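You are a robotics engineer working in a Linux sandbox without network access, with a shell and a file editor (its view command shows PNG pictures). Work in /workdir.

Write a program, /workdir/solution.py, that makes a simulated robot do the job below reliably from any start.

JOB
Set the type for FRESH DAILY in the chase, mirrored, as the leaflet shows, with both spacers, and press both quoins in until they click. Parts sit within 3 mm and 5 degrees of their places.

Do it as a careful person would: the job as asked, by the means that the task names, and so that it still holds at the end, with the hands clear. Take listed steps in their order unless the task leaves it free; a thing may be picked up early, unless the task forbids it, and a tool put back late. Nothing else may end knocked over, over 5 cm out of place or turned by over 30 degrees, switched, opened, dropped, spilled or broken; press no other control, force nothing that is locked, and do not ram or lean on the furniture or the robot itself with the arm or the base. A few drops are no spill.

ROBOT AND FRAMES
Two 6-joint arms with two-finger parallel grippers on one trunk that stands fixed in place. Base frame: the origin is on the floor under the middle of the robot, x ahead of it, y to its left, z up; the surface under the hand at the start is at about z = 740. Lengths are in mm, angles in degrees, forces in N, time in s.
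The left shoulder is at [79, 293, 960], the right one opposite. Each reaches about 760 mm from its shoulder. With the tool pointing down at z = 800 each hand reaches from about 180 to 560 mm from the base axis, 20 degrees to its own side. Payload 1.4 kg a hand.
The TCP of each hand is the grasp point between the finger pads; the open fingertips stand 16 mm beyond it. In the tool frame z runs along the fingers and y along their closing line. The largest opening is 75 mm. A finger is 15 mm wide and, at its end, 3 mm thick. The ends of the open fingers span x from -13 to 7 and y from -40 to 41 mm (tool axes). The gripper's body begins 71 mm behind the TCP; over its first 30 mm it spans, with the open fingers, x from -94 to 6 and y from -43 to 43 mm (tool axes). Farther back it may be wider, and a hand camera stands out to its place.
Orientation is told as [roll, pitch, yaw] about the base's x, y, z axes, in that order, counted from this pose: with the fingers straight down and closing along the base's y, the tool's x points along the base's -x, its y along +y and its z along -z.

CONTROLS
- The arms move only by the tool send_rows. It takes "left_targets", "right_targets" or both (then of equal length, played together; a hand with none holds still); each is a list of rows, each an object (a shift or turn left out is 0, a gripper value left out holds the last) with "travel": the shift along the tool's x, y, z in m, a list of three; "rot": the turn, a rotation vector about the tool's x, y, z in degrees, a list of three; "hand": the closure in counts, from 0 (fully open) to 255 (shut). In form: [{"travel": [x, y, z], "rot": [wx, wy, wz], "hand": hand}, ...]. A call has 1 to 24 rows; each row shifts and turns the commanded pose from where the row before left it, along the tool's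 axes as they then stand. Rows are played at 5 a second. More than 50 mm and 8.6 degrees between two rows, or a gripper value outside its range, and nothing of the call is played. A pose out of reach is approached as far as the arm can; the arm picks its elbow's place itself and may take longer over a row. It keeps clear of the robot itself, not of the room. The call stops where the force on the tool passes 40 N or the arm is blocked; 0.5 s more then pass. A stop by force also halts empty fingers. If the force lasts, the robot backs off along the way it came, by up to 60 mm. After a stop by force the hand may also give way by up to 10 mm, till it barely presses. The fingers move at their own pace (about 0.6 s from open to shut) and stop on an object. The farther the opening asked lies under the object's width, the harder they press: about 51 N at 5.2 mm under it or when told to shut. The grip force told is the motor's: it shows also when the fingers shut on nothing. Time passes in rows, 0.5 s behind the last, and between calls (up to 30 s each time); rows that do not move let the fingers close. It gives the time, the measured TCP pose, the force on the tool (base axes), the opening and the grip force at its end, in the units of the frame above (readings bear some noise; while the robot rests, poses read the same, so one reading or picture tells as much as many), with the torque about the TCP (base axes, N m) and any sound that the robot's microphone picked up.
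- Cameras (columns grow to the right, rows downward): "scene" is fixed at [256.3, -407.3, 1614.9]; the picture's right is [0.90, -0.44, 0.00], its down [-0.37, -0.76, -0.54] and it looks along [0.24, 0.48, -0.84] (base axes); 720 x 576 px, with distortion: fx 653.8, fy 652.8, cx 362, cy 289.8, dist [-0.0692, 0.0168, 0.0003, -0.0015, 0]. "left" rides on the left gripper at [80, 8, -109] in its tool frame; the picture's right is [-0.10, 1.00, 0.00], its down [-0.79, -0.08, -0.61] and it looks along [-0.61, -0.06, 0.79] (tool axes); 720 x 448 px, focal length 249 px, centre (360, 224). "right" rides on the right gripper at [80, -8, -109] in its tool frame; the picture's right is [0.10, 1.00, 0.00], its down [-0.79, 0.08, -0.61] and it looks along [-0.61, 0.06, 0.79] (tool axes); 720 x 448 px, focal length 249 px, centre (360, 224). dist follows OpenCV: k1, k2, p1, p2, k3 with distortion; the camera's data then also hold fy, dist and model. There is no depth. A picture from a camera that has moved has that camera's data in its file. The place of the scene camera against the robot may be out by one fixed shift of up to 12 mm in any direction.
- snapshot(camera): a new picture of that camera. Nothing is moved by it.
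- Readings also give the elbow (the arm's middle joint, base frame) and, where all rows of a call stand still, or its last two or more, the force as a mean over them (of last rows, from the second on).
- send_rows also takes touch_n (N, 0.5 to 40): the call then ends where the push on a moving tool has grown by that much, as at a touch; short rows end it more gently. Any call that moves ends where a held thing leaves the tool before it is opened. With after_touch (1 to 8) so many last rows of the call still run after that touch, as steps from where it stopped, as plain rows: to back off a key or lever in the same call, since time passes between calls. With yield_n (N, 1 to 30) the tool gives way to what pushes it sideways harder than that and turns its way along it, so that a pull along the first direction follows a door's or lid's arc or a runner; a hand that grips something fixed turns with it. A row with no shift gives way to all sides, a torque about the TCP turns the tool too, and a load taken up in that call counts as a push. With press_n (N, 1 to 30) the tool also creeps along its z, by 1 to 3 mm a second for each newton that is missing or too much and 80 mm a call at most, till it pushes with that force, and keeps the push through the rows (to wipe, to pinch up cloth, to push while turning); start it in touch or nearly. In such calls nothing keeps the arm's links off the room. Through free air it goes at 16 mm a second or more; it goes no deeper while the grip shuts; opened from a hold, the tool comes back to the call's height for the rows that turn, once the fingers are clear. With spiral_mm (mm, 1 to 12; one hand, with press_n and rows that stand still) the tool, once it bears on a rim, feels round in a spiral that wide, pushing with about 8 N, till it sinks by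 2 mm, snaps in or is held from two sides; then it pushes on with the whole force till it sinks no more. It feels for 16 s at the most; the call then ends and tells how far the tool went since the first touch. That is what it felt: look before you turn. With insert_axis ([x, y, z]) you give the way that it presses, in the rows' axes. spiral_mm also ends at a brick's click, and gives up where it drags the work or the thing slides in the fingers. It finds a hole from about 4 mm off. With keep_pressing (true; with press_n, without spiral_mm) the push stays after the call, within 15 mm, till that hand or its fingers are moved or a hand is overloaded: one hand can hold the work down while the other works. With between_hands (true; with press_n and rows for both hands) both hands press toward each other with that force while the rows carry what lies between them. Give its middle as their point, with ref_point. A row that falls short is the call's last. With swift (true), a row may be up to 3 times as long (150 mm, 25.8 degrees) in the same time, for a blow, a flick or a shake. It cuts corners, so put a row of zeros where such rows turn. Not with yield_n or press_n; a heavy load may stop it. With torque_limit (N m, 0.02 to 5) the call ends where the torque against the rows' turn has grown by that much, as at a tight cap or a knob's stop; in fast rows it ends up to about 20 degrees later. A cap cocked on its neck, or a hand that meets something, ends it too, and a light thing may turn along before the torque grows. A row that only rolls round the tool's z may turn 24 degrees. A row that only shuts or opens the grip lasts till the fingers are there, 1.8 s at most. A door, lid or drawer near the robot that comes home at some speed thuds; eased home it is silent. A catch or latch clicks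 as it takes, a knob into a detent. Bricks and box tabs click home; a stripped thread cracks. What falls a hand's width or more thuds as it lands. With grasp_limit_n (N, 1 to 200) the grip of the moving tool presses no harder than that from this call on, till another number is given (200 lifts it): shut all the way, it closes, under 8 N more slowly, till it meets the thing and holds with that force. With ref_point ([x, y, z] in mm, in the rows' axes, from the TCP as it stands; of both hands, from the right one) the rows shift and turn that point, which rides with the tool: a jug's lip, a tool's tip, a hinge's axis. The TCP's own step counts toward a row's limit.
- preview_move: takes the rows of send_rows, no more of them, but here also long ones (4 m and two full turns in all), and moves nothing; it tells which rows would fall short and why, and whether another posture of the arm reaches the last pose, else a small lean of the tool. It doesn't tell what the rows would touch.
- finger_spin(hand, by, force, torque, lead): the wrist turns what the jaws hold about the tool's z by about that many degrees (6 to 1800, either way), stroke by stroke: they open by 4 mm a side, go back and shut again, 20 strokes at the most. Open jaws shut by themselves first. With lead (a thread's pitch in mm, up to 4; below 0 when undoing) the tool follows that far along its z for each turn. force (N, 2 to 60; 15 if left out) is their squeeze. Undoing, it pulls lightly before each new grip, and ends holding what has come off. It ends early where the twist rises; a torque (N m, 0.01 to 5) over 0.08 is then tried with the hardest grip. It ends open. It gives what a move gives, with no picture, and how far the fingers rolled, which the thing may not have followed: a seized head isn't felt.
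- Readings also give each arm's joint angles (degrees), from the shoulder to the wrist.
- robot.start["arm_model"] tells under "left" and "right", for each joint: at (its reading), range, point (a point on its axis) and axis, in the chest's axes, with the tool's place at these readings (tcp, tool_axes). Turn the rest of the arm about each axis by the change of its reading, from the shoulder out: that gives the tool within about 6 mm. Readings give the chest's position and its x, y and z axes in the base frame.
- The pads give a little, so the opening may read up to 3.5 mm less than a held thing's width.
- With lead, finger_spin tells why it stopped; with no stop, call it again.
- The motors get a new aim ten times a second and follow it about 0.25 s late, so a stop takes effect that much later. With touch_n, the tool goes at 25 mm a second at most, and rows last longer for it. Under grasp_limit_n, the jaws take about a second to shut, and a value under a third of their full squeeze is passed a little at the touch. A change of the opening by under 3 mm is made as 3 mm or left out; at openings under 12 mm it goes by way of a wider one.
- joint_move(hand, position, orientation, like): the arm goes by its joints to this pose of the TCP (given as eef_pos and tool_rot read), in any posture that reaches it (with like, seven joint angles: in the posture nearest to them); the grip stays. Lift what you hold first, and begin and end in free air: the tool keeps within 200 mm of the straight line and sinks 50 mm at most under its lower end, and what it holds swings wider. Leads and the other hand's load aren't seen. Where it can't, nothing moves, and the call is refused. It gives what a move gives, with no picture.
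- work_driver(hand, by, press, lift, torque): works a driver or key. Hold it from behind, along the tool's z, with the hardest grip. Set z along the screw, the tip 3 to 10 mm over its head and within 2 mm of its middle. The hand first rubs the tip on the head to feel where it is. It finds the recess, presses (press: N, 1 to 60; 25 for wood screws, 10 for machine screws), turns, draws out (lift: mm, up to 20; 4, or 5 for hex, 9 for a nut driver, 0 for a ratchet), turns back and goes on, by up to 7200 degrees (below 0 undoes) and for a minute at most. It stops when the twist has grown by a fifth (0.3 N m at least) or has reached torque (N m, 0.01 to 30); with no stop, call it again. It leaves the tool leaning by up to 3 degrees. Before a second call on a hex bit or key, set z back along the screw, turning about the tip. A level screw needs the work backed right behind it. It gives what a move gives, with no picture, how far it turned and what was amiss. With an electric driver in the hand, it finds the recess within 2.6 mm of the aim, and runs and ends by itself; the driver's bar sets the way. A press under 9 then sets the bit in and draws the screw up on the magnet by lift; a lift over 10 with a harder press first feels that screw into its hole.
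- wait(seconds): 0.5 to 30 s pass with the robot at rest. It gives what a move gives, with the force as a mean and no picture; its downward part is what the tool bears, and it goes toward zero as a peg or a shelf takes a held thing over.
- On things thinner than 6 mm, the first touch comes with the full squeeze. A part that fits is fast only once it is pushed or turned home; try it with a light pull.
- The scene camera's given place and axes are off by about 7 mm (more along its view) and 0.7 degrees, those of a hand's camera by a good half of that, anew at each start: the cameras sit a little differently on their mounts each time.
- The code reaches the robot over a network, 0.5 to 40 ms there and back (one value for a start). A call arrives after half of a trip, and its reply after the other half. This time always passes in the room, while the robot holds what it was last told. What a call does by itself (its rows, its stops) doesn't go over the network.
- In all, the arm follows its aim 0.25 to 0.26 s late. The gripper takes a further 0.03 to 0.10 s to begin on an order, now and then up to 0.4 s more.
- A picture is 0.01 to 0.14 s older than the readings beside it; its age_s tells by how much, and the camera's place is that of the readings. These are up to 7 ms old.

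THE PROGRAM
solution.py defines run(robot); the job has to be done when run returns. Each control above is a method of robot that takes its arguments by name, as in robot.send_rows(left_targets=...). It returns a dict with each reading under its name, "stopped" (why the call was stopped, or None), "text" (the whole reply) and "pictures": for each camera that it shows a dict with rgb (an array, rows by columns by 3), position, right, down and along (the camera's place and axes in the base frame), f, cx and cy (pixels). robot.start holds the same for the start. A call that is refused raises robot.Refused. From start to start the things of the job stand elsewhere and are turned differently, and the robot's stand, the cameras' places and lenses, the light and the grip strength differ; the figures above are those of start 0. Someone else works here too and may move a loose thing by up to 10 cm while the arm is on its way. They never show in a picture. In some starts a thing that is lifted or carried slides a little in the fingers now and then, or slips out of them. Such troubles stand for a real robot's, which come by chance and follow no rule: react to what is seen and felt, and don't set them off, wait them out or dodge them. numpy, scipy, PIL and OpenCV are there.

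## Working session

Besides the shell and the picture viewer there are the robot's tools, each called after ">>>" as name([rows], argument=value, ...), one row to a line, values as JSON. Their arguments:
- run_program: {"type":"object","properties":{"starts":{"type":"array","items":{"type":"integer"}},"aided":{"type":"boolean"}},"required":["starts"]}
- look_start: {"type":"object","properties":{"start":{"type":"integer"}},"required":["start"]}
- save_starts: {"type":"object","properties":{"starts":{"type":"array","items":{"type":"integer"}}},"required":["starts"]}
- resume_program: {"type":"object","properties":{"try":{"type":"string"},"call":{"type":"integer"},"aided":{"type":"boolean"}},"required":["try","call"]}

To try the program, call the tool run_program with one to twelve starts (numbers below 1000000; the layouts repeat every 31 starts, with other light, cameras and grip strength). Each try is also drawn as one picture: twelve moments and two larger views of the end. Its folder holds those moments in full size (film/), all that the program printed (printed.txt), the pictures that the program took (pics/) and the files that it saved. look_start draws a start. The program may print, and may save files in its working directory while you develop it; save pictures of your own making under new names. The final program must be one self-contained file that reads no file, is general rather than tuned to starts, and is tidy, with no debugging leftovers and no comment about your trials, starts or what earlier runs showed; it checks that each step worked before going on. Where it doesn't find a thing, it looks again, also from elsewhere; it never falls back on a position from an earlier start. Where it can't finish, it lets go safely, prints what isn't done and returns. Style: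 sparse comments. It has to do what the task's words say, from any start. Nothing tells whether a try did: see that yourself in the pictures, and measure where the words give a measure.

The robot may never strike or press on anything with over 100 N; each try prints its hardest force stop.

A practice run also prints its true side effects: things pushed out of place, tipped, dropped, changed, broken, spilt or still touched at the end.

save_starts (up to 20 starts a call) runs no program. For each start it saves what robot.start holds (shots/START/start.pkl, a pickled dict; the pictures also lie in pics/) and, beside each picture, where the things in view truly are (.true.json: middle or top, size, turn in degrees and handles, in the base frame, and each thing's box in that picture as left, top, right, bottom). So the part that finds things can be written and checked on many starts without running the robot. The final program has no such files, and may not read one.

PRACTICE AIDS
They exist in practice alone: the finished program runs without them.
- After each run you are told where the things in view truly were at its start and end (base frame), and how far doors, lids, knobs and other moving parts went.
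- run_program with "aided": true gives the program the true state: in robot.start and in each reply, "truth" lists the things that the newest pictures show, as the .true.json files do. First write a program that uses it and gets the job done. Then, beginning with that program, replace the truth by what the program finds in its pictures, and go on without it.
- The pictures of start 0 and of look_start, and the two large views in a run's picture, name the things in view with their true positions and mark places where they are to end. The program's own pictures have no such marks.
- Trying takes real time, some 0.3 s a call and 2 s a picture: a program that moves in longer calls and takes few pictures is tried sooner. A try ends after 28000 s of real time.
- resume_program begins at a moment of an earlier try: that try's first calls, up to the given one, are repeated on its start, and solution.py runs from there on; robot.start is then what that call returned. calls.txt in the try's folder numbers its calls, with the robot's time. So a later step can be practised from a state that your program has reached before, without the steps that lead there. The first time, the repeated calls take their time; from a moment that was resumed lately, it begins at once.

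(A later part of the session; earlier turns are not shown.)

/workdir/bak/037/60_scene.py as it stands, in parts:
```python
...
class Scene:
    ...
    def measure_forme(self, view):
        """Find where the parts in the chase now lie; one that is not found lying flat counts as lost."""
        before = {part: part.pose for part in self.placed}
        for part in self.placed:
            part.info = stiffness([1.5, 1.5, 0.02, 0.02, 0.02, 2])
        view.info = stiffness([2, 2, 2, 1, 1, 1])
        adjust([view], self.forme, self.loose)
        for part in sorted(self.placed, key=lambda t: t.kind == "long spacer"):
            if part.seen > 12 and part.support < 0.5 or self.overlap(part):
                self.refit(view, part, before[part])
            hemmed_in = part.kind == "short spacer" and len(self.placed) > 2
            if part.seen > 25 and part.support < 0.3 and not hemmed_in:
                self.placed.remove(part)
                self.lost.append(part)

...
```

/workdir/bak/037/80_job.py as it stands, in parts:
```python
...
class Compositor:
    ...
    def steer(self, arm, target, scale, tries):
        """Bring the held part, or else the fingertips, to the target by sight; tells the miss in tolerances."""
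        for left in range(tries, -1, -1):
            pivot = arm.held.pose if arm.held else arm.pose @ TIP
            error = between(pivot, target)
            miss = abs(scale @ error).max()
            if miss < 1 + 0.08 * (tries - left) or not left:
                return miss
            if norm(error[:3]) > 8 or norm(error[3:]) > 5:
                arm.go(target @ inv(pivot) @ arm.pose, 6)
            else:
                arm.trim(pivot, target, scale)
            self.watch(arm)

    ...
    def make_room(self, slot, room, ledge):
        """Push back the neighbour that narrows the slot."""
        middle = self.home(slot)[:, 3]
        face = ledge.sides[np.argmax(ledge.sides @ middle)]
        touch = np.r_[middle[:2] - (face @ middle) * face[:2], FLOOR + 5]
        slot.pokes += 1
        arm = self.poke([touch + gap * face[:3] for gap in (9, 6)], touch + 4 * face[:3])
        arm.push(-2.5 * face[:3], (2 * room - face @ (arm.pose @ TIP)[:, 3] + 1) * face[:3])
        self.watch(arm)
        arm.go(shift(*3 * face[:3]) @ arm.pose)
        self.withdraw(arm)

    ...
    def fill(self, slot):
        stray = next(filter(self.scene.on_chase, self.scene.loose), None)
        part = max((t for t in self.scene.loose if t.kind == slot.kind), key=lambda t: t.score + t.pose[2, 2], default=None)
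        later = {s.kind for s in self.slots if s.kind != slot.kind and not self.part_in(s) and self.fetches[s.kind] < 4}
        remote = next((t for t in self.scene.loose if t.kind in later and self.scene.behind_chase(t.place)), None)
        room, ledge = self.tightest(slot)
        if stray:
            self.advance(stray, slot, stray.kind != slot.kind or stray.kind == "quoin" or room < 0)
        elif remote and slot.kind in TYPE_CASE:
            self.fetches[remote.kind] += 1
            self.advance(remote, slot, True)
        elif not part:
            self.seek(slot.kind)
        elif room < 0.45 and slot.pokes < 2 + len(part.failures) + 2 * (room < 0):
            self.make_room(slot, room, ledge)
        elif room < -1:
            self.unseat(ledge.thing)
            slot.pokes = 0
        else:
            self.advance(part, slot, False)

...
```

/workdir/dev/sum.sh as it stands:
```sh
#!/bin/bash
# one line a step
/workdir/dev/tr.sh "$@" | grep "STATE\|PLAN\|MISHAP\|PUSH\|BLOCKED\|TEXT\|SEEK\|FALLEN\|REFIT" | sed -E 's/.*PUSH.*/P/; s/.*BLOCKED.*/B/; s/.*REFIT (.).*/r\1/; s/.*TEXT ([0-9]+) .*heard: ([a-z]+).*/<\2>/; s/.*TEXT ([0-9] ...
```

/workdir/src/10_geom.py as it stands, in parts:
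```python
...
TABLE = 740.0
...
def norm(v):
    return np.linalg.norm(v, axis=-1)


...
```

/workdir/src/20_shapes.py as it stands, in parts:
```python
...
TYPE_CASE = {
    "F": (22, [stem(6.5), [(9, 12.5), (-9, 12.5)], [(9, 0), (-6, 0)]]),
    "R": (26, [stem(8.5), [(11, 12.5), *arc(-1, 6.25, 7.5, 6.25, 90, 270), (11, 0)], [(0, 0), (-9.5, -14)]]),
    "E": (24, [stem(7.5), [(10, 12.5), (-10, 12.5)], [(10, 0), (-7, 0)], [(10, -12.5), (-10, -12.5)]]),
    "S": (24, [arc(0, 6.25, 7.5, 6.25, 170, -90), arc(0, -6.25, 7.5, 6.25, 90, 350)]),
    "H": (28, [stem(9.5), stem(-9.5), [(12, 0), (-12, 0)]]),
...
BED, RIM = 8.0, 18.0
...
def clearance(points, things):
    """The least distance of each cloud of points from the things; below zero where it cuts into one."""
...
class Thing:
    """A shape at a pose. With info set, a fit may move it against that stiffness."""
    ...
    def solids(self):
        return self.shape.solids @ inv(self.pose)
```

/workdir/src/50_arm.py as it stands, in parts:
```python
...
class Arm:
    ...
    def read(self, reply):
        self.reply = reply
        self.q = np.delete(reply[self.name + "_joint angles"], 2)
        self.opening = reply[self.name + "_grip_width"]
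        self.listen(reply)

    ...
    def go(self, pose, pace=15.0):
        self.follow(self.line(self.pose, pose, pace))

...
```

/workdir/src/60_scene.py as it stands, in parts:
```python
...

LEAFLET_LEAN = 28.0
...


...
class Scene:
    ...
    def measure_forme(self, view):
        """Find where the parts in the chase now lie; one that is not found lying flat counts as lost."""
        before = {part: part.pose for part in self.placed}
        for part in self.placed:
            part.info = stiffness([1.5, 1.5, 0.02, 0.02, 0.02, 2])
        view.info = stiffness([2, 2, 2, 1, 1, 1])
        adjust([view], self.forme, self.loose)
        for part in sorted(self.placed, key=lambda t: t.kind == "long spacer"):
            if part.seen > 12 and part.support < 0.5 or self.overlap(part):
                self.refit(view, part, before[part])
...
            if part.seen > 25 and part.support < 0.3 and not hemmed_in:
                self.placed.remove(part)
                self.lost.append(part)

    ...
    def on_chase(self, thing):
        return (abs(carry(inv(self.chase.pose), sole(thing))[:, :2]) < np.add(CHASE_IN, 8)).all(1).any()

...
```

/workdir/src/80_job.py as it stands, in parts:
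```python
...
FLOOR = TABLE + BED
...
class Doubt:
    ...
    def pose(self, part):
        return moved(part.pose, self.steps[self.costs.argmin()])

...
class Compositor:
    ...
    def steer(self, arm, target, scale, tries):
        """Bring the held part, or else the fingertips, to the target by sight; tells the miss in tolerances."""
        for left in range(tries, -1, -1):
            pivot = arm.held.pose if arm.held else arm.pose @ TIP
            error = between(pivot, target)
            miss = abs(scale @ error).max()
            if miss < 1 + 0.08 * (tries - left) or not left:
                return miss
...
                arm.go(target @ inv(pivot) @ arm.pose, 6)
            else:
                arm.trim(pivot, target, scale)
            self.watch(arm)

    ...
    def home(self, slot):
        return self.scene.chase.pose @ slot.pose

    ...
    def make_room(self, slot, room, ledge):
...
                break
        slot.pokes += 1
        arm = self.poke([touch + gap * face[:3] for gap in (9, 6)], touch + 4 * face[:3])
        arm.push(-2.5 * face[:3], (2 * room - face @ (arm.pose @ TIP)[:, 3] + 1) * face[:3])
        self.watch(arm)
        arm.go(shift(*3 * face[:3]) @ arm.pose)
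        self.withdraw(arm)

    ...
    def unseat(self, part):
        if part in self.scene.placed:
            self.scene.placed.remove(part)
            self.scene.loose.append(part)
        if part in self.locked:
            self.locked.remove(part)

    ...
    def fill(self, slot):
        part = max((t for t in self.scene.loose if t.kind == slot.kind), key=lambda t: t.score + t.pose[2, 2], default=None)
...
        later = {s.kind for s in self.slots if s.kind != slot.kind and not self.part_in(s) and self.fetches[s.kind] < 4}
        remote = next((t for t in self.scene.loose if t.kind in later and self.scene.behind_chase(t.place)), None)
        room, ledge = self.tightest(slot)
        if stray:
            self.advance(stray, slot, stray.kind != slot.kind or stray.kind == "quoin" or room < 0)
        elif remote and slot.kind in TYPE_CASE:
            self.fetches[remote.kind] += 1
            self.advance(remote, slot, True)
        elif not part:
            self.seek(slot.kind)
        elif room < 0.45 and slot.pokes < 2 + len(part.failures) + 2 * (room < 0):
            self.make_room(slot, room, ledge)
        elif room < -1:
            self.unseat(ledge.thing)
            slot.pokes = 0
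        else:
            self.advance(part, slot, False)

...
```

```bash
cd /workdir && python3 - <<'P'
def rep(f,a,b):
    s=open(f).read(); assert s.count(a)==1,(f,a); open(f,'w').write(s.replace(a,b))
J='src/80_job.py'
rep(J,'''            if norm(error[:3]) > 8 or norm(error[3:]) > 5:
                arm.go(''','''            walled_in = arm.held and arm.held.bottom < TABLE + RIM + 6 and self.scene.on_chase(arm.held)
            if not walled_in and (norm(error[:3]) > 8 or norm(error[3:]) > 5):
                arm.go(''')
rep(J,'''        """Push back the neighbour that narrows the slot."""
        middle = self.home(slot)[:, 3]
        face = ledge.sides[np.argmax(ledge.sides @ middle)]
        touch = np.r_[middle[:2] - (face @ middle) * face[:2], FLOOR + 5]
''','''        """Push back the neighbour that narrows the slot, at a point where the fingers fit beside it."""
        neighbour, middle = ledge.thing, self.home(slot)[:, 3]
        at_home = Thing(neighbour.kind, self.home(neighbour.slot)).solids()[0]
        face = ledge.sides[np.argmax(ledge.sides[:, :3] @ at_home[np.argmax(at_home @ middle), :3])]
        for point in np.linspace(middle, neighbour.pose[:, 3], 5):
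            touch = np.r_[point[:2] - (face @ point) * face[:2], FLOOR + 5]
            if clearance(touch + 9 * face[None, :3], [t for t in self.scene.forme if t is not neighbour]) > 6:
                break
''')
rep(J,'''        stray = next(filter(self.scene.on_chase, self.scene.loose), None)
        part = max((t for t in self.scene.loose if t.kind == slot.kind), key=lambda t: t.score + t.pose[2, 2], default=None)
''','''        part = max((t for t in self.scene.loose if t.kind == slot.kind), key=lambda t: t.score + t.pose[2, 2], default=None)
        if part and "spacer" in slot.kind:
            for letter in [t for t in self.scene.placed if t.kind in TYPE_CASE]:
                self.unseat(letter)  # type leaves the fingers no room beside a spacer
        stray = next(filter(self.scene.on_chase, reversed(self.scene.loose)), None)
''')
S='src/60_scene.py'
rep(S,'''            hemmed_in = part.kind == "short spacer" and len(self.placed) > 2
''','''            hemmed_in = len(self.placed) > HEMMED_IN_BY.get(part.kind, np.inf)
''')
rep(S,'''LEAFLET_LEAN = 28.0
''','''LEAFLET_LEAN = 28.0
HEMMED_IN_BY = {"short spacer": 2, "long spacer": 8}  # with more parts than this in the chase, a spacer cannot get out
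''')
P
python3 - <<'P'
import glob,os
run='/workdir/runs/037_start221'
snaps=[int(l.split()[0]) for l in open(f'{run}/calls.txt') if 'snapshot' in l]
files=[f for f in sorted(glob.glob(f'{run}/pics/*.png'),key=lambda f:int(os.path.basename(f).split('_')[0])) if not os.path.basename(f).startswith('000')]
print([(n,os.path.basename(f)[:5]) for n,f in zip(snaps,files) if 383<int(os.path.basename(f).split('_')[0])<510])
P
W=100 dev/sum.sh 038_start221
```

```text
[(346, '385_l'), (348, '387_l'), (354, '393_l'), (360, '400_r'), (362, '402_r'), (364, '404_r'), (367, '407_r'), (372, '412_r'), (377, '417_r'), (379, '420_r'), (381, '422_r'), (384, '425_r'), (389, '430_r'), (394, '435_r'), (396, '437_r'), (398, '439_r'), (400, '441_r'), (402, '444_r'), (405, '447_r'), (410, '452_r'), (415, '457_r'), (417, '459_r'), (419, '461_r'), (421, '463_r'), (424, '466_r'), (429, '472_r'), (433, '476_l'), (437, '480_l'), (439, '482_l'), (441, '485_l'), (443, '487_l'), (447, '491_l'), (449, '493_l'), (451, '495_l'), (457, '501_l'), (460, '504_l'), (464, '509_l')]

2 
22 
22 short spacer rw14 10>10 296,142>490,-37 B SEEK-SEAT s True 
81 long spacer lw18 10>10 365,30>492,35 SEEK-SEAT l True 
120 P rs rl 
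140 F rw36 -30>-30 434,-147>518,-19 
175 R lw36 27>27 557,168>519,4 
211 E lw36 27>27 359,-203>519,29 rs rF 
250 S lw36 -10>-10 529,251>520,54 
282 H lw36 10>10 280,338>520,80 rs 
320 P rl 
337 D lw27 10>10 574,316>463,-16 
376 A lw36 10>10 449,199>464,12 
415 I lw36 10>10 275,-8>464,35 rs 
454 L lw36 10>10 410,353>465,54 rs rD 
491 P rs 
508 Y lw36 0>0 445,260>465,80 rs rD 
552 quoin rw38 41>-37/12 560,-139>370,-210 ; rw38 -20>-20 370,-210>513,-54 
582 quoin rw38 -20>-20 372,-214>513,-54 P P <snap> P 
635 P rR rE 
656 quoin rw24 20>20 544,-227>550,-210 ; rw38 41>-37/12 550,-210>370,-210 ; rw18 10>10 370,-210>467,
691 quoin rw38 41>-37/12 548,-207>370,-210 ; rw18 10>10 370,-210>467,-53 
720 quoin rw18 10>10 372,-212>467,-53 P <snap> P 
755
```

```bash
cd /workdir && ls && ls bak runs | head -100 && md5sum solution.py && wc -l src/*.py && for f in src/*.py; do diff bak/037/$(basename $f) $f; done; cat dev/build.sh; ls dev
```

```text
bak
dev
pics
runs
shots
solution.py
src
start0
bak:
021
022
023
024
025
026
027
029
030
032
033
035
037

runs:
003_start3
004_start28
005_start28
006_start20
006_start3
007_start20
007_start3
008_start0
009_start20
009_start3
010_start20
011_start28
012_start28
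013_start28
014_start28
014_start3
015_start0
015_start21
016_start0
016_start21
017_start0
017_start21
018_start0
018_start21
018_start5
018_start9
019_start0
019_start21
020_start0
020_start21
021_start0
021_start21
021_start25
021_start29
022_start0
022_start18
022_start29
022_start3
023_start11
023_start20
023_start25
023_start26
023_start28
023_start3
024_start1
024_start22
024_start25
024_start28
024_start3
024_start6
025_start2
025_start3
025_start4
025_start5
025_start7
025_start8
026_start10
026_start12
026_start23
026_start24
026_start3
026_start9
027_start13
027_start14
027_start15
027_start16
027_start17
027_start23
028_start143
028_start144
028_start145
028_start150
028_start151
028_start154
029_start0
029_start11
029_start144
029_start29
030_start32
030_start34
030_start37
030_start51
030_start54
030_start57
a5bc2c96438a77be7e8c23e2f29f85cb  solution.py
   131 src/10_geom.py
   248 src/20_shapes.py
   233 src/30_view.py
   269 src/40_find.py
   192 src/50_arm.py
   268 src/60_scene.py
   213 src/70_plan.py
   599 src/80_job.py
  2153 total
3a4
> HEMMED_IN_BY = {"short spacer": 2, "long spacer": 8}  # with more parts than this in the chase, a spacer cannot get out
162c163
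<             hemmed_in = part.kind == "short spacer" and len(self.placed) > 2
---
>             hemmed_in = len(self.placed) > HEMMED_IN_BY.get(part.kind, np.inf)
212c212,213
<             if norm(error[:3]) > 8 or norm(error[3:]) > 5:
---
>             walled_in = arm.held and arm.held.bottom < TABLE + RIM + 6 and self.scene.on_chase(arm.held)
>             if not walled_in and (norm(error[:3]) > 8 or norm(error[3:]) > 5):
438,441c439,446
<         """Push back the neighbour that narrows the slot."""
<         middle = self.home(slot)[:, 3]
<         face = ledge.sides[np.argmax(ledge.sides @ middle)]
<         touch = np.r_[middle[:2] - (face @ middle) * face[:2], FLOOR + 5]
---
>         """Push back the neighbour that narrows the slot, at a point where the fingers fit beside it."""
>         neighbour, middle = ledge.thing, self.home(slot)[:, 3]
>         at_home = Thing(neighbour.kind, self.home(neighbour.slot)).solids()[0]
>         face = ledge.sides[np.argmax(ledge.sides[:, :3] @ at_home[np.argmax(at_home @ middle), :3])]
>         for point in np.linspace(middle, neighbour.pose[:, 3], 5):
>             touch = np.r_[point[:2] - (face @ point) * face[:2], FLOOR + 5]
>             if clearance(touch + 9 * face[None, :3], [t for t in self.scene.forme if t is not neighbour]) > 6:
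>                 break
511d515
<         stray = next(filter(self.scene.on_chase, self.scene.loose), None)
512a517,520
>         if part and "spacer" in slot.kind:
>             for letter in [t for t in self.scene.placed if t.kind in TYPE_CASE]:
>                 self.unseat(letter)  # type leaves the fingers no room beside a spacer
>         stray = next(filter(self.scene.on_chase, reversed(self.scene.loose)), None)
#!/bin/bash
# usage: build.sh [maxcalls] [extra.py]   (no args: final program)
cd /workdir
python3 - "$@" <<'P'
import glob,sys
s='\n\n'.join(open(f).read().strip('\n')+'\n' for f in sorted(glob.glob('src/*.py')))
if sys.argv[1:]:
    s+=f'\n_MAXCALLS = {sys.argv[1]}\n'+open('dev/hook.py').read()+''.join(open(f).read() if f.endswith('.py') else '\n_RESUME=(%r,%s)\n'%tuple(f.split(':')) for f in sys.argv[2:])
open('solution.py','w').write(s);compile(s,'s','exec');print(s.count('\n'),'lines')
P
a.png
b.png
ba.py
ba2.py
back.py
bias.py
build.sh
chaseba.py
ex1.py
ex2.py
ex3.py
ex4.py
ex5.py
exbase.py
exq.py
fingerba.py
forme.py
fr.py
fr2.py
fr3.py
gfit.py
gfit2.py
gfit3.py
gfit4.py
glyph.py
hook.py
kin.py
kin0.py
lay.py
lib.py
lslope.py
m0.png
m1.png
m2.png
m3.png
m4.png
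meas.py
mont.py
partba.py
plot.py
pm.py
poses5.pkl
probe.py
qstat.py
rect.py
sheet.py
show.py
show2.py
slack.py
sub.py
sum.sh
t.py
t144.py
t2.sh
t206.py
t206b.py
tbias2.py
tbias3.py
tblock.py
tends.py
tends2.py
tends3.py
tends4.py
tf.py
tfeas.py
tfind.py
tgain.py
tilts.py
topen.py
toutlook.py
tperch.py
tperch2.py
tph2.py
tphantom.py
tplan.py
tpoke2.py
tq.py
tqrest.py
tr.sh
tre219.py
tshade.py
tshort.py
tside.py
tstale.py
tsym.py
ttrack.py
x_land.py
```

```bash
cd /workdir && cat src/80_job.py
```

```text
# ---------------------------------------------------------------- the job

ROW_X, QUOIN_X = 27.65, 23.2
SHORT_SPACER_Y, LONG_SPACER_Y, QUOIN_Y = -53.4, 19.75, -69.9


class Slot:
    """A place in the chase, and the way that its part is closed up after setting."""

    def __init__(self, kind, x, y, snug):
        self.kind, self.snug = kind, np.array([*snug, 0.0])
        self.pose = shift(x, y, BED + SHAPES[kind].half[2])
        self.pokes = self.presses = 0


def layout():
    """The slots in the leaflet's order."""
    slots = [Slot("short spacer", 0, SHORT_SPACER_Y, (0, -2)), Slot("long spacer", 0, LONG_SPACER_Y, (0, 0))]
    for word, x in (("FRESH", ROW_X), ("DAILY", -ROW_X)):
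        widths = np.array([TYPE_CASE[letter][0] for letter in word])
        start = SHORT_SPACER_Y + SHAPES["short spacer"].half[1]
        gap = (CHASE_IN[1] - start - widths.sum()) / (len(word) + 1)
        for letter, y in zip(word, start + np.cumsum(widths + gap) - widths / 2):
            slots.append(Slot(letter, x, y, (0, 0) if letter == word[-1] else (0, -3)))
    return slots + [Slot("quoin", x, QUOIN_Y, (0, 0)) for x in (QUOIN_X, -QUOIN_X)]


FLOOR = TABLE + BED
CRUISE, HOVER = 62.0, 45.0
SHOULDER = np.eye(6)[1]
MOST_STEPS, MOST_MISHAPS_IN_A_ROW = 120, 8
# Rounds of looking over the table: the hand's height, then x, y (to the arm's own side) and tilt at each stop.
SURVEYS = [(940, [(290, 250, -5), (440, 250, 15), (440, 30, 15), (290, 50, -5)]),
           (890, [(280, 400, -15), (430, 380, 10), (510, 200, 20), (470, 0, 20), (380, 150, 0), (280, 0, -25), (280, 200, -25)])]


def weights(tolerances, axes=np.eye(3)):
    return np.kron(np.eye(2), axes.T) / np.array(tolerances, float)[:, None]


def slanted(tolerances, way):
    """Weights for tolerances round a line that goes down this way."""
    return weights(tolerances) @ (np.eye(6) + np.outer(np.r_[way[:2], 0, 0, 0, 0], np.eye(6)[2]))


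class Ledge:
    """The top of a wall or a part that another part has to get past on its way down."""

    def __init__(self, thing, planes):
        top = planes[planes[:, 2].argmax()]
        self.thing, self.sides = thing, planes[abs(planes[:, 2]) < 0.5]
        middle = np.linalg.lstsq(planes[:, :3], -planes[:, 3], rcond=None)[0]
        self.top = middle[2] - top @ np.r_[middle, 1]

    def beside(self, points):
        return (points @ self.sides[:, :3].T + self.sides[:, 3]).max(-1)

    def margin(self, points, way):
        return self.beside(points + np.maximum(points[..., 2:] - self.top, 0) * way).min(-1)


def best_entry(points, way, ledges, wanted):
    """The level shift with which the points best clear the ledges going that way, and their margins then."""
    best = np.zeros(3)
    for pitch in (0.6, 0.08):
        offsets = best + pitch * PATCH[14:-14, 14:-14].reshape(-1, 3)
        margins = np.array([ledge.margin(points + offsets[:, None], way) for ledge in ledges])
        index = np.argmin((np.maximum(np.reshape(wanted, (-1, 1)) - margins, 0) ** 2).sum(0) + 0.01 * norm(offsets) ** 2)
        best = offsets[index]
    return best, margins[:, index]


class Doubt:
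    """How a held part may truly sit against what the camera makes of it, narrowed down each time it meets a ledge."""

    def __init__(self, ray):
        draws = np.random.default_rng(0).normal(size=(3000, 7)) * np.linspace(0, 1.6, 3000)[:, None]
        draws[:, 0] *= 1.4
        self.steps = draws[:, 1:] * (0.3, 0.3, 0.3, 0.5, 0.5, 0.3) + np.outer(draws[:, 0], np.r_[1.5 * ray, 0, 0, 0])
        self.costs = norm(draws) ** 2

    def pose(self, part):
        return moved(part.pose, self.steps[self.costs.argmin()])

    def level(self, part):
        return heel(part.kind, self.pose(part))

    def blocked(self, part, ledges):
        points = sole(part)
        points = points + self.steps[:, None, :3] + np.cross(np.radians(self.steps[:, None, 3:]), points - part.place)
        beside = np.array([ledge.beside(points) for ledge in ledges])
        above = np.array([points[..., 2] - ledge.top for ledge in ledges])
        apart = np.hypot(np.maximum(beside + 0.15, 0) / 0.15, above / 0.4).min((0, 2))
        sunk = np.maximum(-np.maximum(beside, above), 0).max((0, 2)) / 0.4
        self.costs = self.costs + np.minimum(apart ** 2 + sunk ** 2, 16)


class Compositor:
    def __init__(self, robot):
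        self.arms = [Arm(robot, name) for name in SIDE]
        self.scene = Scene()
        self.slots = layout()
        self.at_work = set(self.arms)
        self.surveys, self.locked, self.fetches = 0, [], collections.Counter()

    @property
    def clicks(self):
        return sum(arm.clicks for arm in self.arms)

    def raised(self, arm, pose):
        points = hand_points(round(arm.opening), 0)
        if arm.held:
            points = np.vstack([points, carry(arm.grip, CORNERS * arm.held.shape.half)])
        pose = shift(z=max(0, TABLE + CRUISE - carry(pose, points)[:, 2].min())) @ pose
        return shift(x=min(0, clearance(carry(pose, points), self.scene.walls) - 20) + max(0, 20 - plate_gap(pose))) @ pose

    def travel(self, arm, pose):
        """Go up, across over the top of the parts, and down."""
        path = arm.line(arm.pose, self.raised(arm, arm.pose), 18)
        arm.residue = np.eye(4)
        start, end = arm.pose_at(path[-1]), self.raised(arm, pose)
        a, b = path[-1], arm.joints(end)[0]
        count = 2 + int(max(norm(between(start, end)[:3]) / 38, norm(b - a) / 9))
        for t in np.linspace(0, 1, count + 1)[1:]:
            passing = arm.pose_at(a + t * (b - a))
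            passing[2, 3] = start[2, 3] + t * (end[2, 3] - start[2, 3])
            path.append(arm.joints(self.raised(arm, passing))[0])
        arm.follow(path + arm.line(end, pose, 12))

    def park(self, arm):
        self.travel(arm, shift(300, 420 * arm.side, 970) @ DOWN)
        self.at_work.discard(arm)

    def engage(self, arm):
        for other in self.at_work - {arm}:
            self.park(other)
        self.at_work.add(arm)
        arm.anchor()

    def survey(self):
        height, stops = SURVEYS[self.surveys % len(SURVEYS)]
        views = []
        self.surveys += 1
        for arm in self.arms[::-1]:
            self.engage(arm)
            for x, y, tilt in stops:
                self.travel(arm, self.raised(arm, shift(x, y * arm.side + 30, height) @ turn("y", -tilt) @ DOWN))
                views.append(self.scene.look(arm, 44))
        if self.scene.chase:
            self.scene.note_leaflet()
        return views

    def look_at(self, spot, views=()):
        arm, pose = outlook(self.scene, sorted(self.arms, key=lambda arm: arm not in self.at_work), spot, views)
        self.engage(arm)
        self.travel(arm, pose)
        return self.scene.look(arm)

    def seek(self, kind, last_seen=None):
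        """Look for a part round where it was last seen, or else all over the table."""
        scene, before, views = self.scene, list(self.scene.loose), []
        while len(views) < 3:
            views += self.survey() if last_seen is None else [self.look_at(last_seen.place, views)]
            if any(t.kind == kind and t.sure and t not in before for t in scene.loose):
                return
        known = scene.forme + [t for t in scene.loose if t.sure or t in before]
        empty = [slot for slot in self.slots if slot.kind == kind and not self.part_in(slot)]
        seeds = [pose for home in map(self.home, empty) for pose in (home, *perches(kind, home, (0, -10, 10)))]
        seeds += [last_seen.pose] if last_seen else []
        part = find_fallen(kind, views, known, scene.relief(known), seeds)
        if part:
            scene.loose = [t for t in scene.loose if t in known or norm(t.place - part.place) > 30]
            part.slot = next((s for s in empty if np.less(mismatch(part, self.home(s)), 4).all() and part.support > 0.5), None)
            if part.slot:
                part.pose = settled(part, FLOOR)
            elif max(mismatch(part, settled(part, TABLE))) < 4:
                part.pose = settled(part, TABLE)
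            (scene.placed if part.slot else scene.loose).append(part)

    def watch(self, arm):
        view = self.scene.track(arm)
        if arm.held:
            self.check_grip(arm, view, np.clip(0.7 * arm.held.support, 0.3, 0.5))
        return view

    def check_grip(self, arm, view, enough):
        """Measure how the part sits between the fingers; with too little support, see whether it has slid or turned."""
        part, fits = arm.held, []
        if arm.opening < 6:
            raise Mishap(f"{part.kind} slipped out of the fingers")
        for play, twist, handicap in ((0.6, 1.2, 1.0), (3, 1, 1.15), (6, 12, 1.55)):
            part.pose = arm.pose @ arm.grip
            part.info = stiffness([play, 0.2, play, 0.3, twist, 0.3], arm.pose[:3, :3], (arm.pose @ TIP)[:3, 3] - part.place)
            adjust([view], [part], self.scene.things, (14, 9, 6, 4, 2.5, 1.5) if fits else (3, 2, 1.5))
            mirage = part.kind == "quoin" and len(fits) == 2 and mismatch(part, arm.pose @ arm.grip)[1] < 13
            fits.append((0 if mirage else part.support * part.seen / handicap, part.support, part.pose))
            if part.support > enough:
                break
        _, part.support, pose = max(fits, key=lambda fit: fit[0])
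        if part.support > 0.3:
            arm.grip = inv(arm.pose) @ pose
        part.pose = arm.pose @ arm.grip

    def steer(self, arm, target, scale, tries):
        """Bring the held part, or else the fingertips, to the target by sight; tells the miss in tolerances."""
        for left in range(tries, -1, -1):
            pivot = arm.held.pose if arm.held else arm.pose @ TIP
            error = between(pivot, target)
            miss = abs(scale @ error).max()
            if miss < 1 + 0.08 * (tries - left) or not left:
                return miss
            walled_in = arm.held and arm.held.bottom < TABLE + RIM + 6 and self.scene.on_chase(arm.held)
            if not walled_in and (norm(error[:3]) > 8 or norm(error[3:]) > 5):
                arm.go(target @ inv(pivot) @ arm.pose, 6)
            else:
                arm.trim(pivot, target, scale)
            self.watch(arm)

    def take(self, part, transfer):
        """Grip the part; tells whether it still lay as planned."""
        arm, planned = transfer.arm, part.pose
        self.engage(arm)
        self.travel(arm, shift(z=HOVER) @ part.pose @ transfer.grasp)
        self.scene.look(arm)
        if part not in self.scene.loose or max(mismatch(part, planned)) > 6:
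            return False
        arm.set_opening(transfer.width + transfer.spare)
        target = part.pose @ transfer.grasp @ TIP
        axes = turn("z", heading(target[:3, 1]) - 90)[:3, :3]
        self.steer(arm, shift(z=18) @ target, weights([3, transfer.spare / 6.4, 4, 1.5, 2, 2], axes), 4)
        if part.support < 0.2 * ramp(part.seen, 10, 20) and not part.failures:
            raise Mishap(f"{part.kind} is no longer where it was")
        if self.steer(arm, target, weights([1.3, 1.6, 1.1, 1.5, 2.2, 2.5], axes), 8) > 2.5:
            raise Mishap(f"the fingers did not get round {part.kind}")
        grip = inv(arm.pose) @ part.pose
        arm.set_opening(0)
        if abs(arm.opening + 2.25 - transfer.width) > (3.75 if transfer.final else 7):
            arm.set_opening(max(arm.opening + 8, transfer.width + transfer.spare))
            raise Mishap(f"{part.kind} was not gripped by its faces")
        # The short spacer is a millimetre wider than high: only the fingers can tell whether it lies on its side.
        if part.kind == "short spacer" and transfer.width == (14 if arm.opening + PAD_GIVE < 13.5 else 13):
            part.pose = part.pose @ turn("x", 90)
            arm.set_opening(transfer.width + transfer.spare)
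            self.withdraw(arm)
            return False
        squared = Rotation.align_vectors([(0, 1, 0)], [(grip @ transfer.grasp)[:3, 1]])[0].as_matrix()
        arm.held, arm.grip = part, frame(squared @ grip[:3, :3], grip[:3, 3])
        arm.grip[1, 3] = inv(transfer.grasp)[1, 3]
        self.scene.loose.remove(part)
        return True

    def release(self, arm, spare):
        arm.set_opening(arm.opening + PAD_GIVE + spare)
        arm.held = None

    def bring(self, transfer):
        arm = transfer.arm
        self.travel(arm, shift(z=HOVER) @ transfer.put @ inv(arm.grip))
        view = self.scene.look(arm)
        self.check_grip(arm, view, 0.6)
        if "spacer" in arm.held.kind:
            find_ends(view, arm.held, self.scene.things)
            arm.grip = inv(arm.pose) @ arm.held.pose
        lowest = carry(transfer.put @ inv(arm.grip), HAND_TIPS)[:, 2].min()
        if abs(between(inv(transfer.grasp), arm.grip)[4]) > 9 or lowest < TABLE + 6:
            raise Mishap(f"{arm.held.kind} has shifted in the fingers")

    def put_down(self, transfer):
        arm, part = transfer.arm, transfer.arm.held
        if rest_of(part.pose) is not rest_of(transfer.put):
            part.boss, part.clarity = min(part.boss, 0.3), 0.0
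        self.bring(transfer)
        self.steer(arm, shift(z=7) @ transfer.put, weights([4, 4, 4, 3, 3, 5]), 3)
        self.steer(arm, transfer.put, weights([5, 5, 1.5, 3, 3, 6]), 4)
        self.release(arm, PICK_SPARE)
        part.pose = settled(part, TABLE)
        self.scene.loose.append(part)
        self.withdraw(arm)

    def ledges(self, points):
        ledges = [Ledge(thing, planes) for thing in self.scene.forme for planes in thing.solids()]
        return [ledge for ledge in ledges if ledge.margin(points, -UP) < 6]

    def lower_in(self, arm, target):
        """Get the held part's bottom below the rim, the last stretch by the shoulder alone, whose arc is sure."""
        part = arm.held

        def at(level):
            return shift(z=level - heel(part.kind, target)) @ target

        def entry(level, way, ledges, wanted):
            offset, margins = best_entry(sole(Thing(part.kind, at(level))), way, ledges, wanted)
            return shift(*offset) @ at(level), margins

        ledges = self.ledges(sole(Thing(part.kind, target)))
        tall = np.array([ledge.top > FLOOR + 18 for ledge in ledges])
        if tall.any():
            self.steer(arm, entry(FLOOR + 34, -UP, ledges, np.where(tall, 4.5, -2))[0], weights([3, 2, 3.5, 1.3, 1.3, 1.3]), 5)
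        self.steer(arm, entry(FLOOR + 18, -UP, ledges, np.where(tall, 3, -1))[0], weights([3, 2.5, 3.5, 1.2, 1.2, 1.2]), 5)
        doubt = Doubt(unit(part.place - (arm.pose @ arm.mount)[:3, 3]))
        leeway, angle = 0.3, np.degrees(0.45 / part.shape.half.max())
        slant = np.ptp(sole(Thing(part.kind, target))[:, 2])
        for _ in range(40):
            pose = doubt.pose(part)
            points = sole(Thing(part.kind, pose))
            (way, rate), level = arm.descent(pose), points[:, 2].max()
            aim, best = entry(min(level - 0.5, FLOOR + 18), way, ledges, np.where(tall, 1.0, 1.4))
            clear = [ledge.top > level + 1.5 or ledge.margin(points, way) > min(most, 1) - leeway for ledge, most in zip(ledges, best)]
            error = between(pose, aim)
            if all(clear) and norm(error[:2]) < 3 + leeway and norm(error[3:]) < 3.5:
                sank = self.plunge(arm, max(level - (TABLE + RIM - 4), 5) / rate)
                if sank and doubt.level(part) - slant < TABLE + RIM - 2:
                    seat = shift(*part.place - doubt.pose(part)[:3, 3]) @ at(min(heel(part.kind, target) + 2, FLOOR + 6))
                    self.steer(arm, seat, weights([1.1, 1.1, 1.8, 3, 3, 1.6 * angle]), 6)
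                    if heel(part.kind, part.pose) < heel(part.kind, seat) + 4:
                        return seat
                    sank = False
                if not sank:
                    leeway = 0.3
                    doubt.blocked(part, ledges)
                    self.lift_off(arm)
            elif abs(arm.urge).max() > 0.9:
                self.lift_off(arm)
            elif norm(error[3:]) > 3:
                self.steer(arm, shift(z=3) @ aim, weights([3, 2.5, 3.5, 1.2, 1.2, 1.2]), 2)
            else:
                leeway += 0.07
                arm.trim(pose, aim, slanted([0.45, 0.45, 3, 2.5 * angle, 2.5 * angle, angle], way))
                self.watch(arm)
        raise Mishap(f"{part.kind} would not go in")

    def plunge(self, arm, angle):
        """Lower the held part by the shoulder; tells whether all of it went down."""
        part = arm.held
        level = heel(part.kind, part.pose)
        for change, least in ((max(angle, 0.7), 1), (0.8, 1.8)):
            arm.jog(change * SHOULDER)
            self.watch(arm)
            if heel(part.kind, part.pose) < level - least:
                return True
        return False

    def lift_off(self, arm):
        start = arm.q[1]
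        for _ in range(5):
            if arm.q[1] > start - 0.35:
                arm.jog(-0.3 * SHOULDER)
        arm.urge = np.zeros(6)
        self.watch(arm)

    def set_in(self, transfer, slot):
        arm, part = transfer.arm, transfer.arm.held
        self.bring(transfer)
        seat = self.lower_in(arm, transfer.put)
        if slot.snug.any():
            snug = seat[:3, 3] - part.place + self.scene.chase.pose[:3, :3] @ slot.snug
            arm.trim(part.pose, shift(*snug[:2]) @ part.pose, weights([1, 1, 2, 9, 9, 40 / part.shape.half.max()]))
            self.watch(arm)
        if part.kind == "quoin":
            clicks = sum(t.kind == "quoin" for t in self.scene.placed) + 1
            self.land(arm, transfer.put, clicks)
            self.press_home(arm, part, clicks)
        self.release(arm, put_spare(part))
        part.pose, part.slot, slot.presses = settled(part, FLOOR), slot, 0
        self.scene.placed.append(part)
        view = self.withdraw(arm)
        if part in self.scene.placed and ("spacer" in part.kind or part.kind in TYPE_CASE and part.support < 0.5):
            self.check_seat(part, view)

    def check_seat(self, part, view):
        """Make sure, also from the side, that neither end of the part has stayed on the rim."""
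        views = [view, self.look_at(part.place, [view])]
        guesses = [Thing(part.kind, pose) for pose in (part.pose, *perches(part.kind, part.pose, (0,)))]
        for guess in guesses:
            guess.info = LEVEL
            adjust(views, [guess], [t for t in self.scene.things if t is not part], (8, 5, 3, 2, 1.5))
        part.pose = max(guesses, key=lambda guess: guess.support + 0.03 * guess.flat).pose
        if not part.flat:
            self.unseat(part)

    def land(self, arm, goal, clicks):
        """Stand a quoin close to its place, where alone it catches. The bed tells how far it is from the camera."""
        quoin = arm.held
        for leeway in np.linspace(1.2, 2.4, 7):
            arm.push(-7 * UP)
            ray = self.watch(arm).place - quoin.place
            error = goal[:3, 3] + 0.8 * UP - quoin.place
            error -= ray * np.clip(error[2] / ray[2], -0.02, 0.05)
            if self.clicks >= clicks or norm(error[:2]) < leeway:
                return
            way = arm.descent(quoin.pose)[0]
            aim = frame(goal[:3, :3], quoin.place + (*error[:2], 0) - 3.5 * way)
            self.lift_off(arm)
            self.steer(arm, aim, slanted([0.8, 1.5, 2, 3, 3, 2], way), 5)
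        raise Mishap("the quoin did not get to its place")

    def press_home(self, arm, quoin, clicks):
        """Press harder and harder until so many clicks have been heard."""
        for force in (16, 23, 29, 34):
            if self.clicks < clicks:
                arm.push(-force * UP)
        if self.clicks >= clicks:
            self.locked.append(quoin)

    def poke(self, spots, end):
        """Bring the shut fingertips of the better placed hand to one of these spots in the chase."""
        arm, tip = pointing(self.scene, self.arms, np.array(spots), end)
        self.engage(arm)
        self.travel(arm, shift(z=HOVER) @ tip @ inv(TIP))
        arm.set_opening(0)
        self.scene.look(arm)
        self.steer(arm, shift(z=16) @ tip, weights([2, 2, 4, 3, 3, 3]), 4)
        self.steer(arm, tip, weights([1.8, 1.8, 1.8, 4, 4, 4]), 6)
        return arm

    def withdraw(self, arm):
        closing = arm.pose[:3, 1]
        arm.go(shift(*HOVER * unit(UP - closing[2] * closing)) @ arm.pose, 8)
        arm.set_opening(75)
        view = self.scene.look(arm)
        if norm(arm.pose[:2, 3] - self.scene.chase.place[:2]) < 110:
            self.scene.measure_forme(view)
        return view

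    def home(self, slot):
        return self.scene.chase.pose @ slot.pose

    def part_in(self, slot):
        return next((part for part in self.scene.placed if part.slot is slot), None)

    def tightest(self, slot):
        """The least room that the parts round an empty slot leave, and the ledge that leaves it."""
        points = sole(Thing(slot.kind, self.home(slot)))
        ledges = self.ledges(points)
        margins = best_entry(points, -UP, ledges, 1.4)[1] + [99 * (ledge.thing is self.scene.chase) for ledge in ledges]
        return margins.min(), ledges[margins.argmin()]

    def make_room(self, slot, room, ledge):
        """Push back the neighbour that narrows the slot, at a point where the fingers fit beside it."""
        neighbour, middle = ledge.thing, self.home(slot)[:, 3]
        at_home = Thing(neighbour.kind, self.home(neighbour.slot)).solids()[0]
        face = ledge.sides[np.argmax(ledge.sides[:, :3] @ at_home[np.argmax(at_home @ middle), :3])]
        for point in np.linspace(middle, neighbour.pose[:, 3], 5):
            touch = np.r_[point[:2] - (face @ point) * face[:2], FLOOR + 5]
            if clearance(touch + 9 * face[None, :3], [t for t in self.scene.forme if t is not neighbour]) > 6:
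                break
        slot.pokes += 1
        arm = self.poke([touch + gap * face[:3] for gap in (9, 6)], touch + 4 * face[:3])
        arm.push(-2.5 * face[:3], (2 * room - face @ (arm.pose @ TIP)[:, 3] + 1) * face[:3])
        self.watch(arm)
        arm.go(shift(*3 * face[:3]) @ arm.pose)
        self.withdraw(arm)

    def press_again(self, quoins):
        """Press a quoin that may be loose with the fingertips; one that is off its place or will not click is set afresh."""
        if self.clicks < len(self.locked):
            self.locked = []
        offs = {quoin: max(mismatch(quoin, self.home(quoin.slot))) for quoin in quoins if quoin not in self.locked}
        quoin = max(offs, key=lambda quoin: offs[quoin] - 2 * quoin.slot.presses)
        if offs[quoin] > 2.5 or quoin.slot.presses:
            self.unseat(quoin)
        else:
            quoin.slot.presses += 1
            arm = self.poke([quoin.place + 15 * UP], quoin.place + 14 * UP)
            self.press_home(arm, quoin, self.clicks + 1)
            self.withdraw(arm)

    def unseat(self, part):
        if part in self.scene.placed:
            self.scene.placed.remove(part)
            self.scene.loose.append(part)
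        if part in self.locked:
            self.locked.remove(part)

    def advance(self, part, slot, aside):
        """Make the next transfer on the part's way to the slot, or lay it aside."""
        planner = Planner(self.scene, self.arms, part, self.home(slot))
        route = planner.aside() if aside else planner.route() or planner.aside()
        if not route:
            raise Mishap(f"there is no way to move {part.kind}")
        try:
            if planner.holder or self.take(part, route[0]):
                if route[0].final:
                    self.set_in(route[0], slot)
                else:
                    self.put_down(route[0])
        except Mishap:
            part.failures.append(route[0])
            raise

    def step(self):
        """Do what is needed next; tells whether the job is done."""
        scene = self.scene
        held = next((arm.held for arm in self.arms if arm.held), None)
        slot = next((s for s in self.slots if not self.part_in(s)), None)
        quoins = [t for t in scene.placed if t.kind == "quoin"]
        if not scene.chase:
            self.survey()
        elif held:
            cramped = self.tightest(slot)[0] < 0 and slot.pokes < 2 + len(held.failures)
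            self.advance(held, slot, held.kind != slot.kind or cramped or len(held.failures) % 2 == 0)
        elif scene.lost:
            lost = scene.lost.pop()
            if sum(t.kind == lost.kind for t in scene.things) < sum(s.kind == lost.kind for s in self.slots):
                self.seek(lost.kind, lost)
        elif self.clicks < len(quoins):
            self.press_again(quoins)
        elif not slot:
            scene.measure_forme(self.look_at(scene.chase.place))
            return all(map(self.part_in, self.slots))
        else:
            self.fill(slot)
        return False

    def fill(self, slot):
        part = max((t for t in self.scene.loose if t.kind == slot.kind), key=lambda t: t.score + t.pose[2, 2], default=None)
        if part and "spacer" in slot.kind:
            for letter in [t for t in self.scene.placed if t.kind in TYPE_CASE]:
                self.unseat(letter)  # type leaves the fingers no room beside a spacer
        stray = next(filter(self.scene.on_chase, reversed(self.scene.loose)), None)
        later = {s.kind for s in self.slots if s.kind != slot.kind and not self.part_in(s) and self.fetches[s.kind] < 4}
        remote = next((t for t in self.scene.loose if t.kind in later and self.scene.behind_chase(t.place)), None)
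        room, ledge = self.tightest(slot)
        if stray:
            self.advance(stray, slot, stray.kind != slot.kind or stray.kind == "quoin" or room < 0)
        elif remote and slot.kind in TYPE_CASE:
            self.fetches[remote.kind] += 1
            self.advance(remote, slot, True)
        elif not part:
            self.seek(slot.kind)
        elif room < 0.45 and slot.pokes < 2 + len(part.failures) + 2 * (room < 0):
            self.make_room(slot, room, ledge)
        elif room < -1:
            self.unseat(ledge.thing)
            slot.pokes = 0
        else:
            self.advance(part, slot, False)

    def recover(self):
        for arm in self.at_work:
            if arm.held:
                arm.set_opening(0)
            if arm.held and arm.opening < 6:
                arm.held.pose = arm.pose @ arm.grip
                self.scene.lost.append(arm.held)
                arm.held = None
            arm.go(self.raised(arm, arm.pose), 12)
            if not arm.held:
                arm.set_opening(75)
            view = self.scene.look(arm)
            if self.scene.chase and norm(arm.pose[:2, 3] - self.scene.chase.place[:2]) < 110:
                self.scene.measure_forme(view)

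    def work(self):
        mishaps = 0
        for _ in range(MOST_STEPS):
            try:
                if mishaps:
                    self.recover()
                if mishaps > MOST_MISHAPS_IN_A_ROW or self.step():
                    break
                mishaps = 0
            except Mishap as mishap:
                print(f"Trying again: {mishap}")
                mishaps += 1
        self.finish()

    def let_go(self, arm):
        """Lay down what the hand still holds, if need be from wherever the attempt at it ends."""
        part = arm.held
        try:
            self.advance(part, self.slots[0], True)
        except Mishap:
            if arm.held:
                part.pose = arm.pose @ arm.grip
                below = sample(self.scene.relief(self.scene.things), sole(part)[:, :2] - CELLS[0, 0, :2]).max()
                arm.go(shift(z=min(0, below + 2 - part.bottom)) @ arm.pose, 6)
                self.release(arm, PICK_SPARE)

    def finish(self):
        for arm in list(self.at_work):
            try:
                if arm.held:
                    self.let_go(arm)
                self.park(arm)
            except Mishap as mishap:
                print(f"The {arm.name} hand is not clear: {mishap}")
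        for slot in self.slots:
            part = self.part_in(slot)
            if not part:
                print(f"Not done: {slot.kind} is not set")
            elif np.greater(mismatch(part, self.home(slot)), (3, 5)).any():
                print(f"Not done: {slot.kind} is off its place")
        if self.clicks < 2:
            print("Not done: the quoins have not both clicked")


def run(robot):
    Compositor(robot).work()
```

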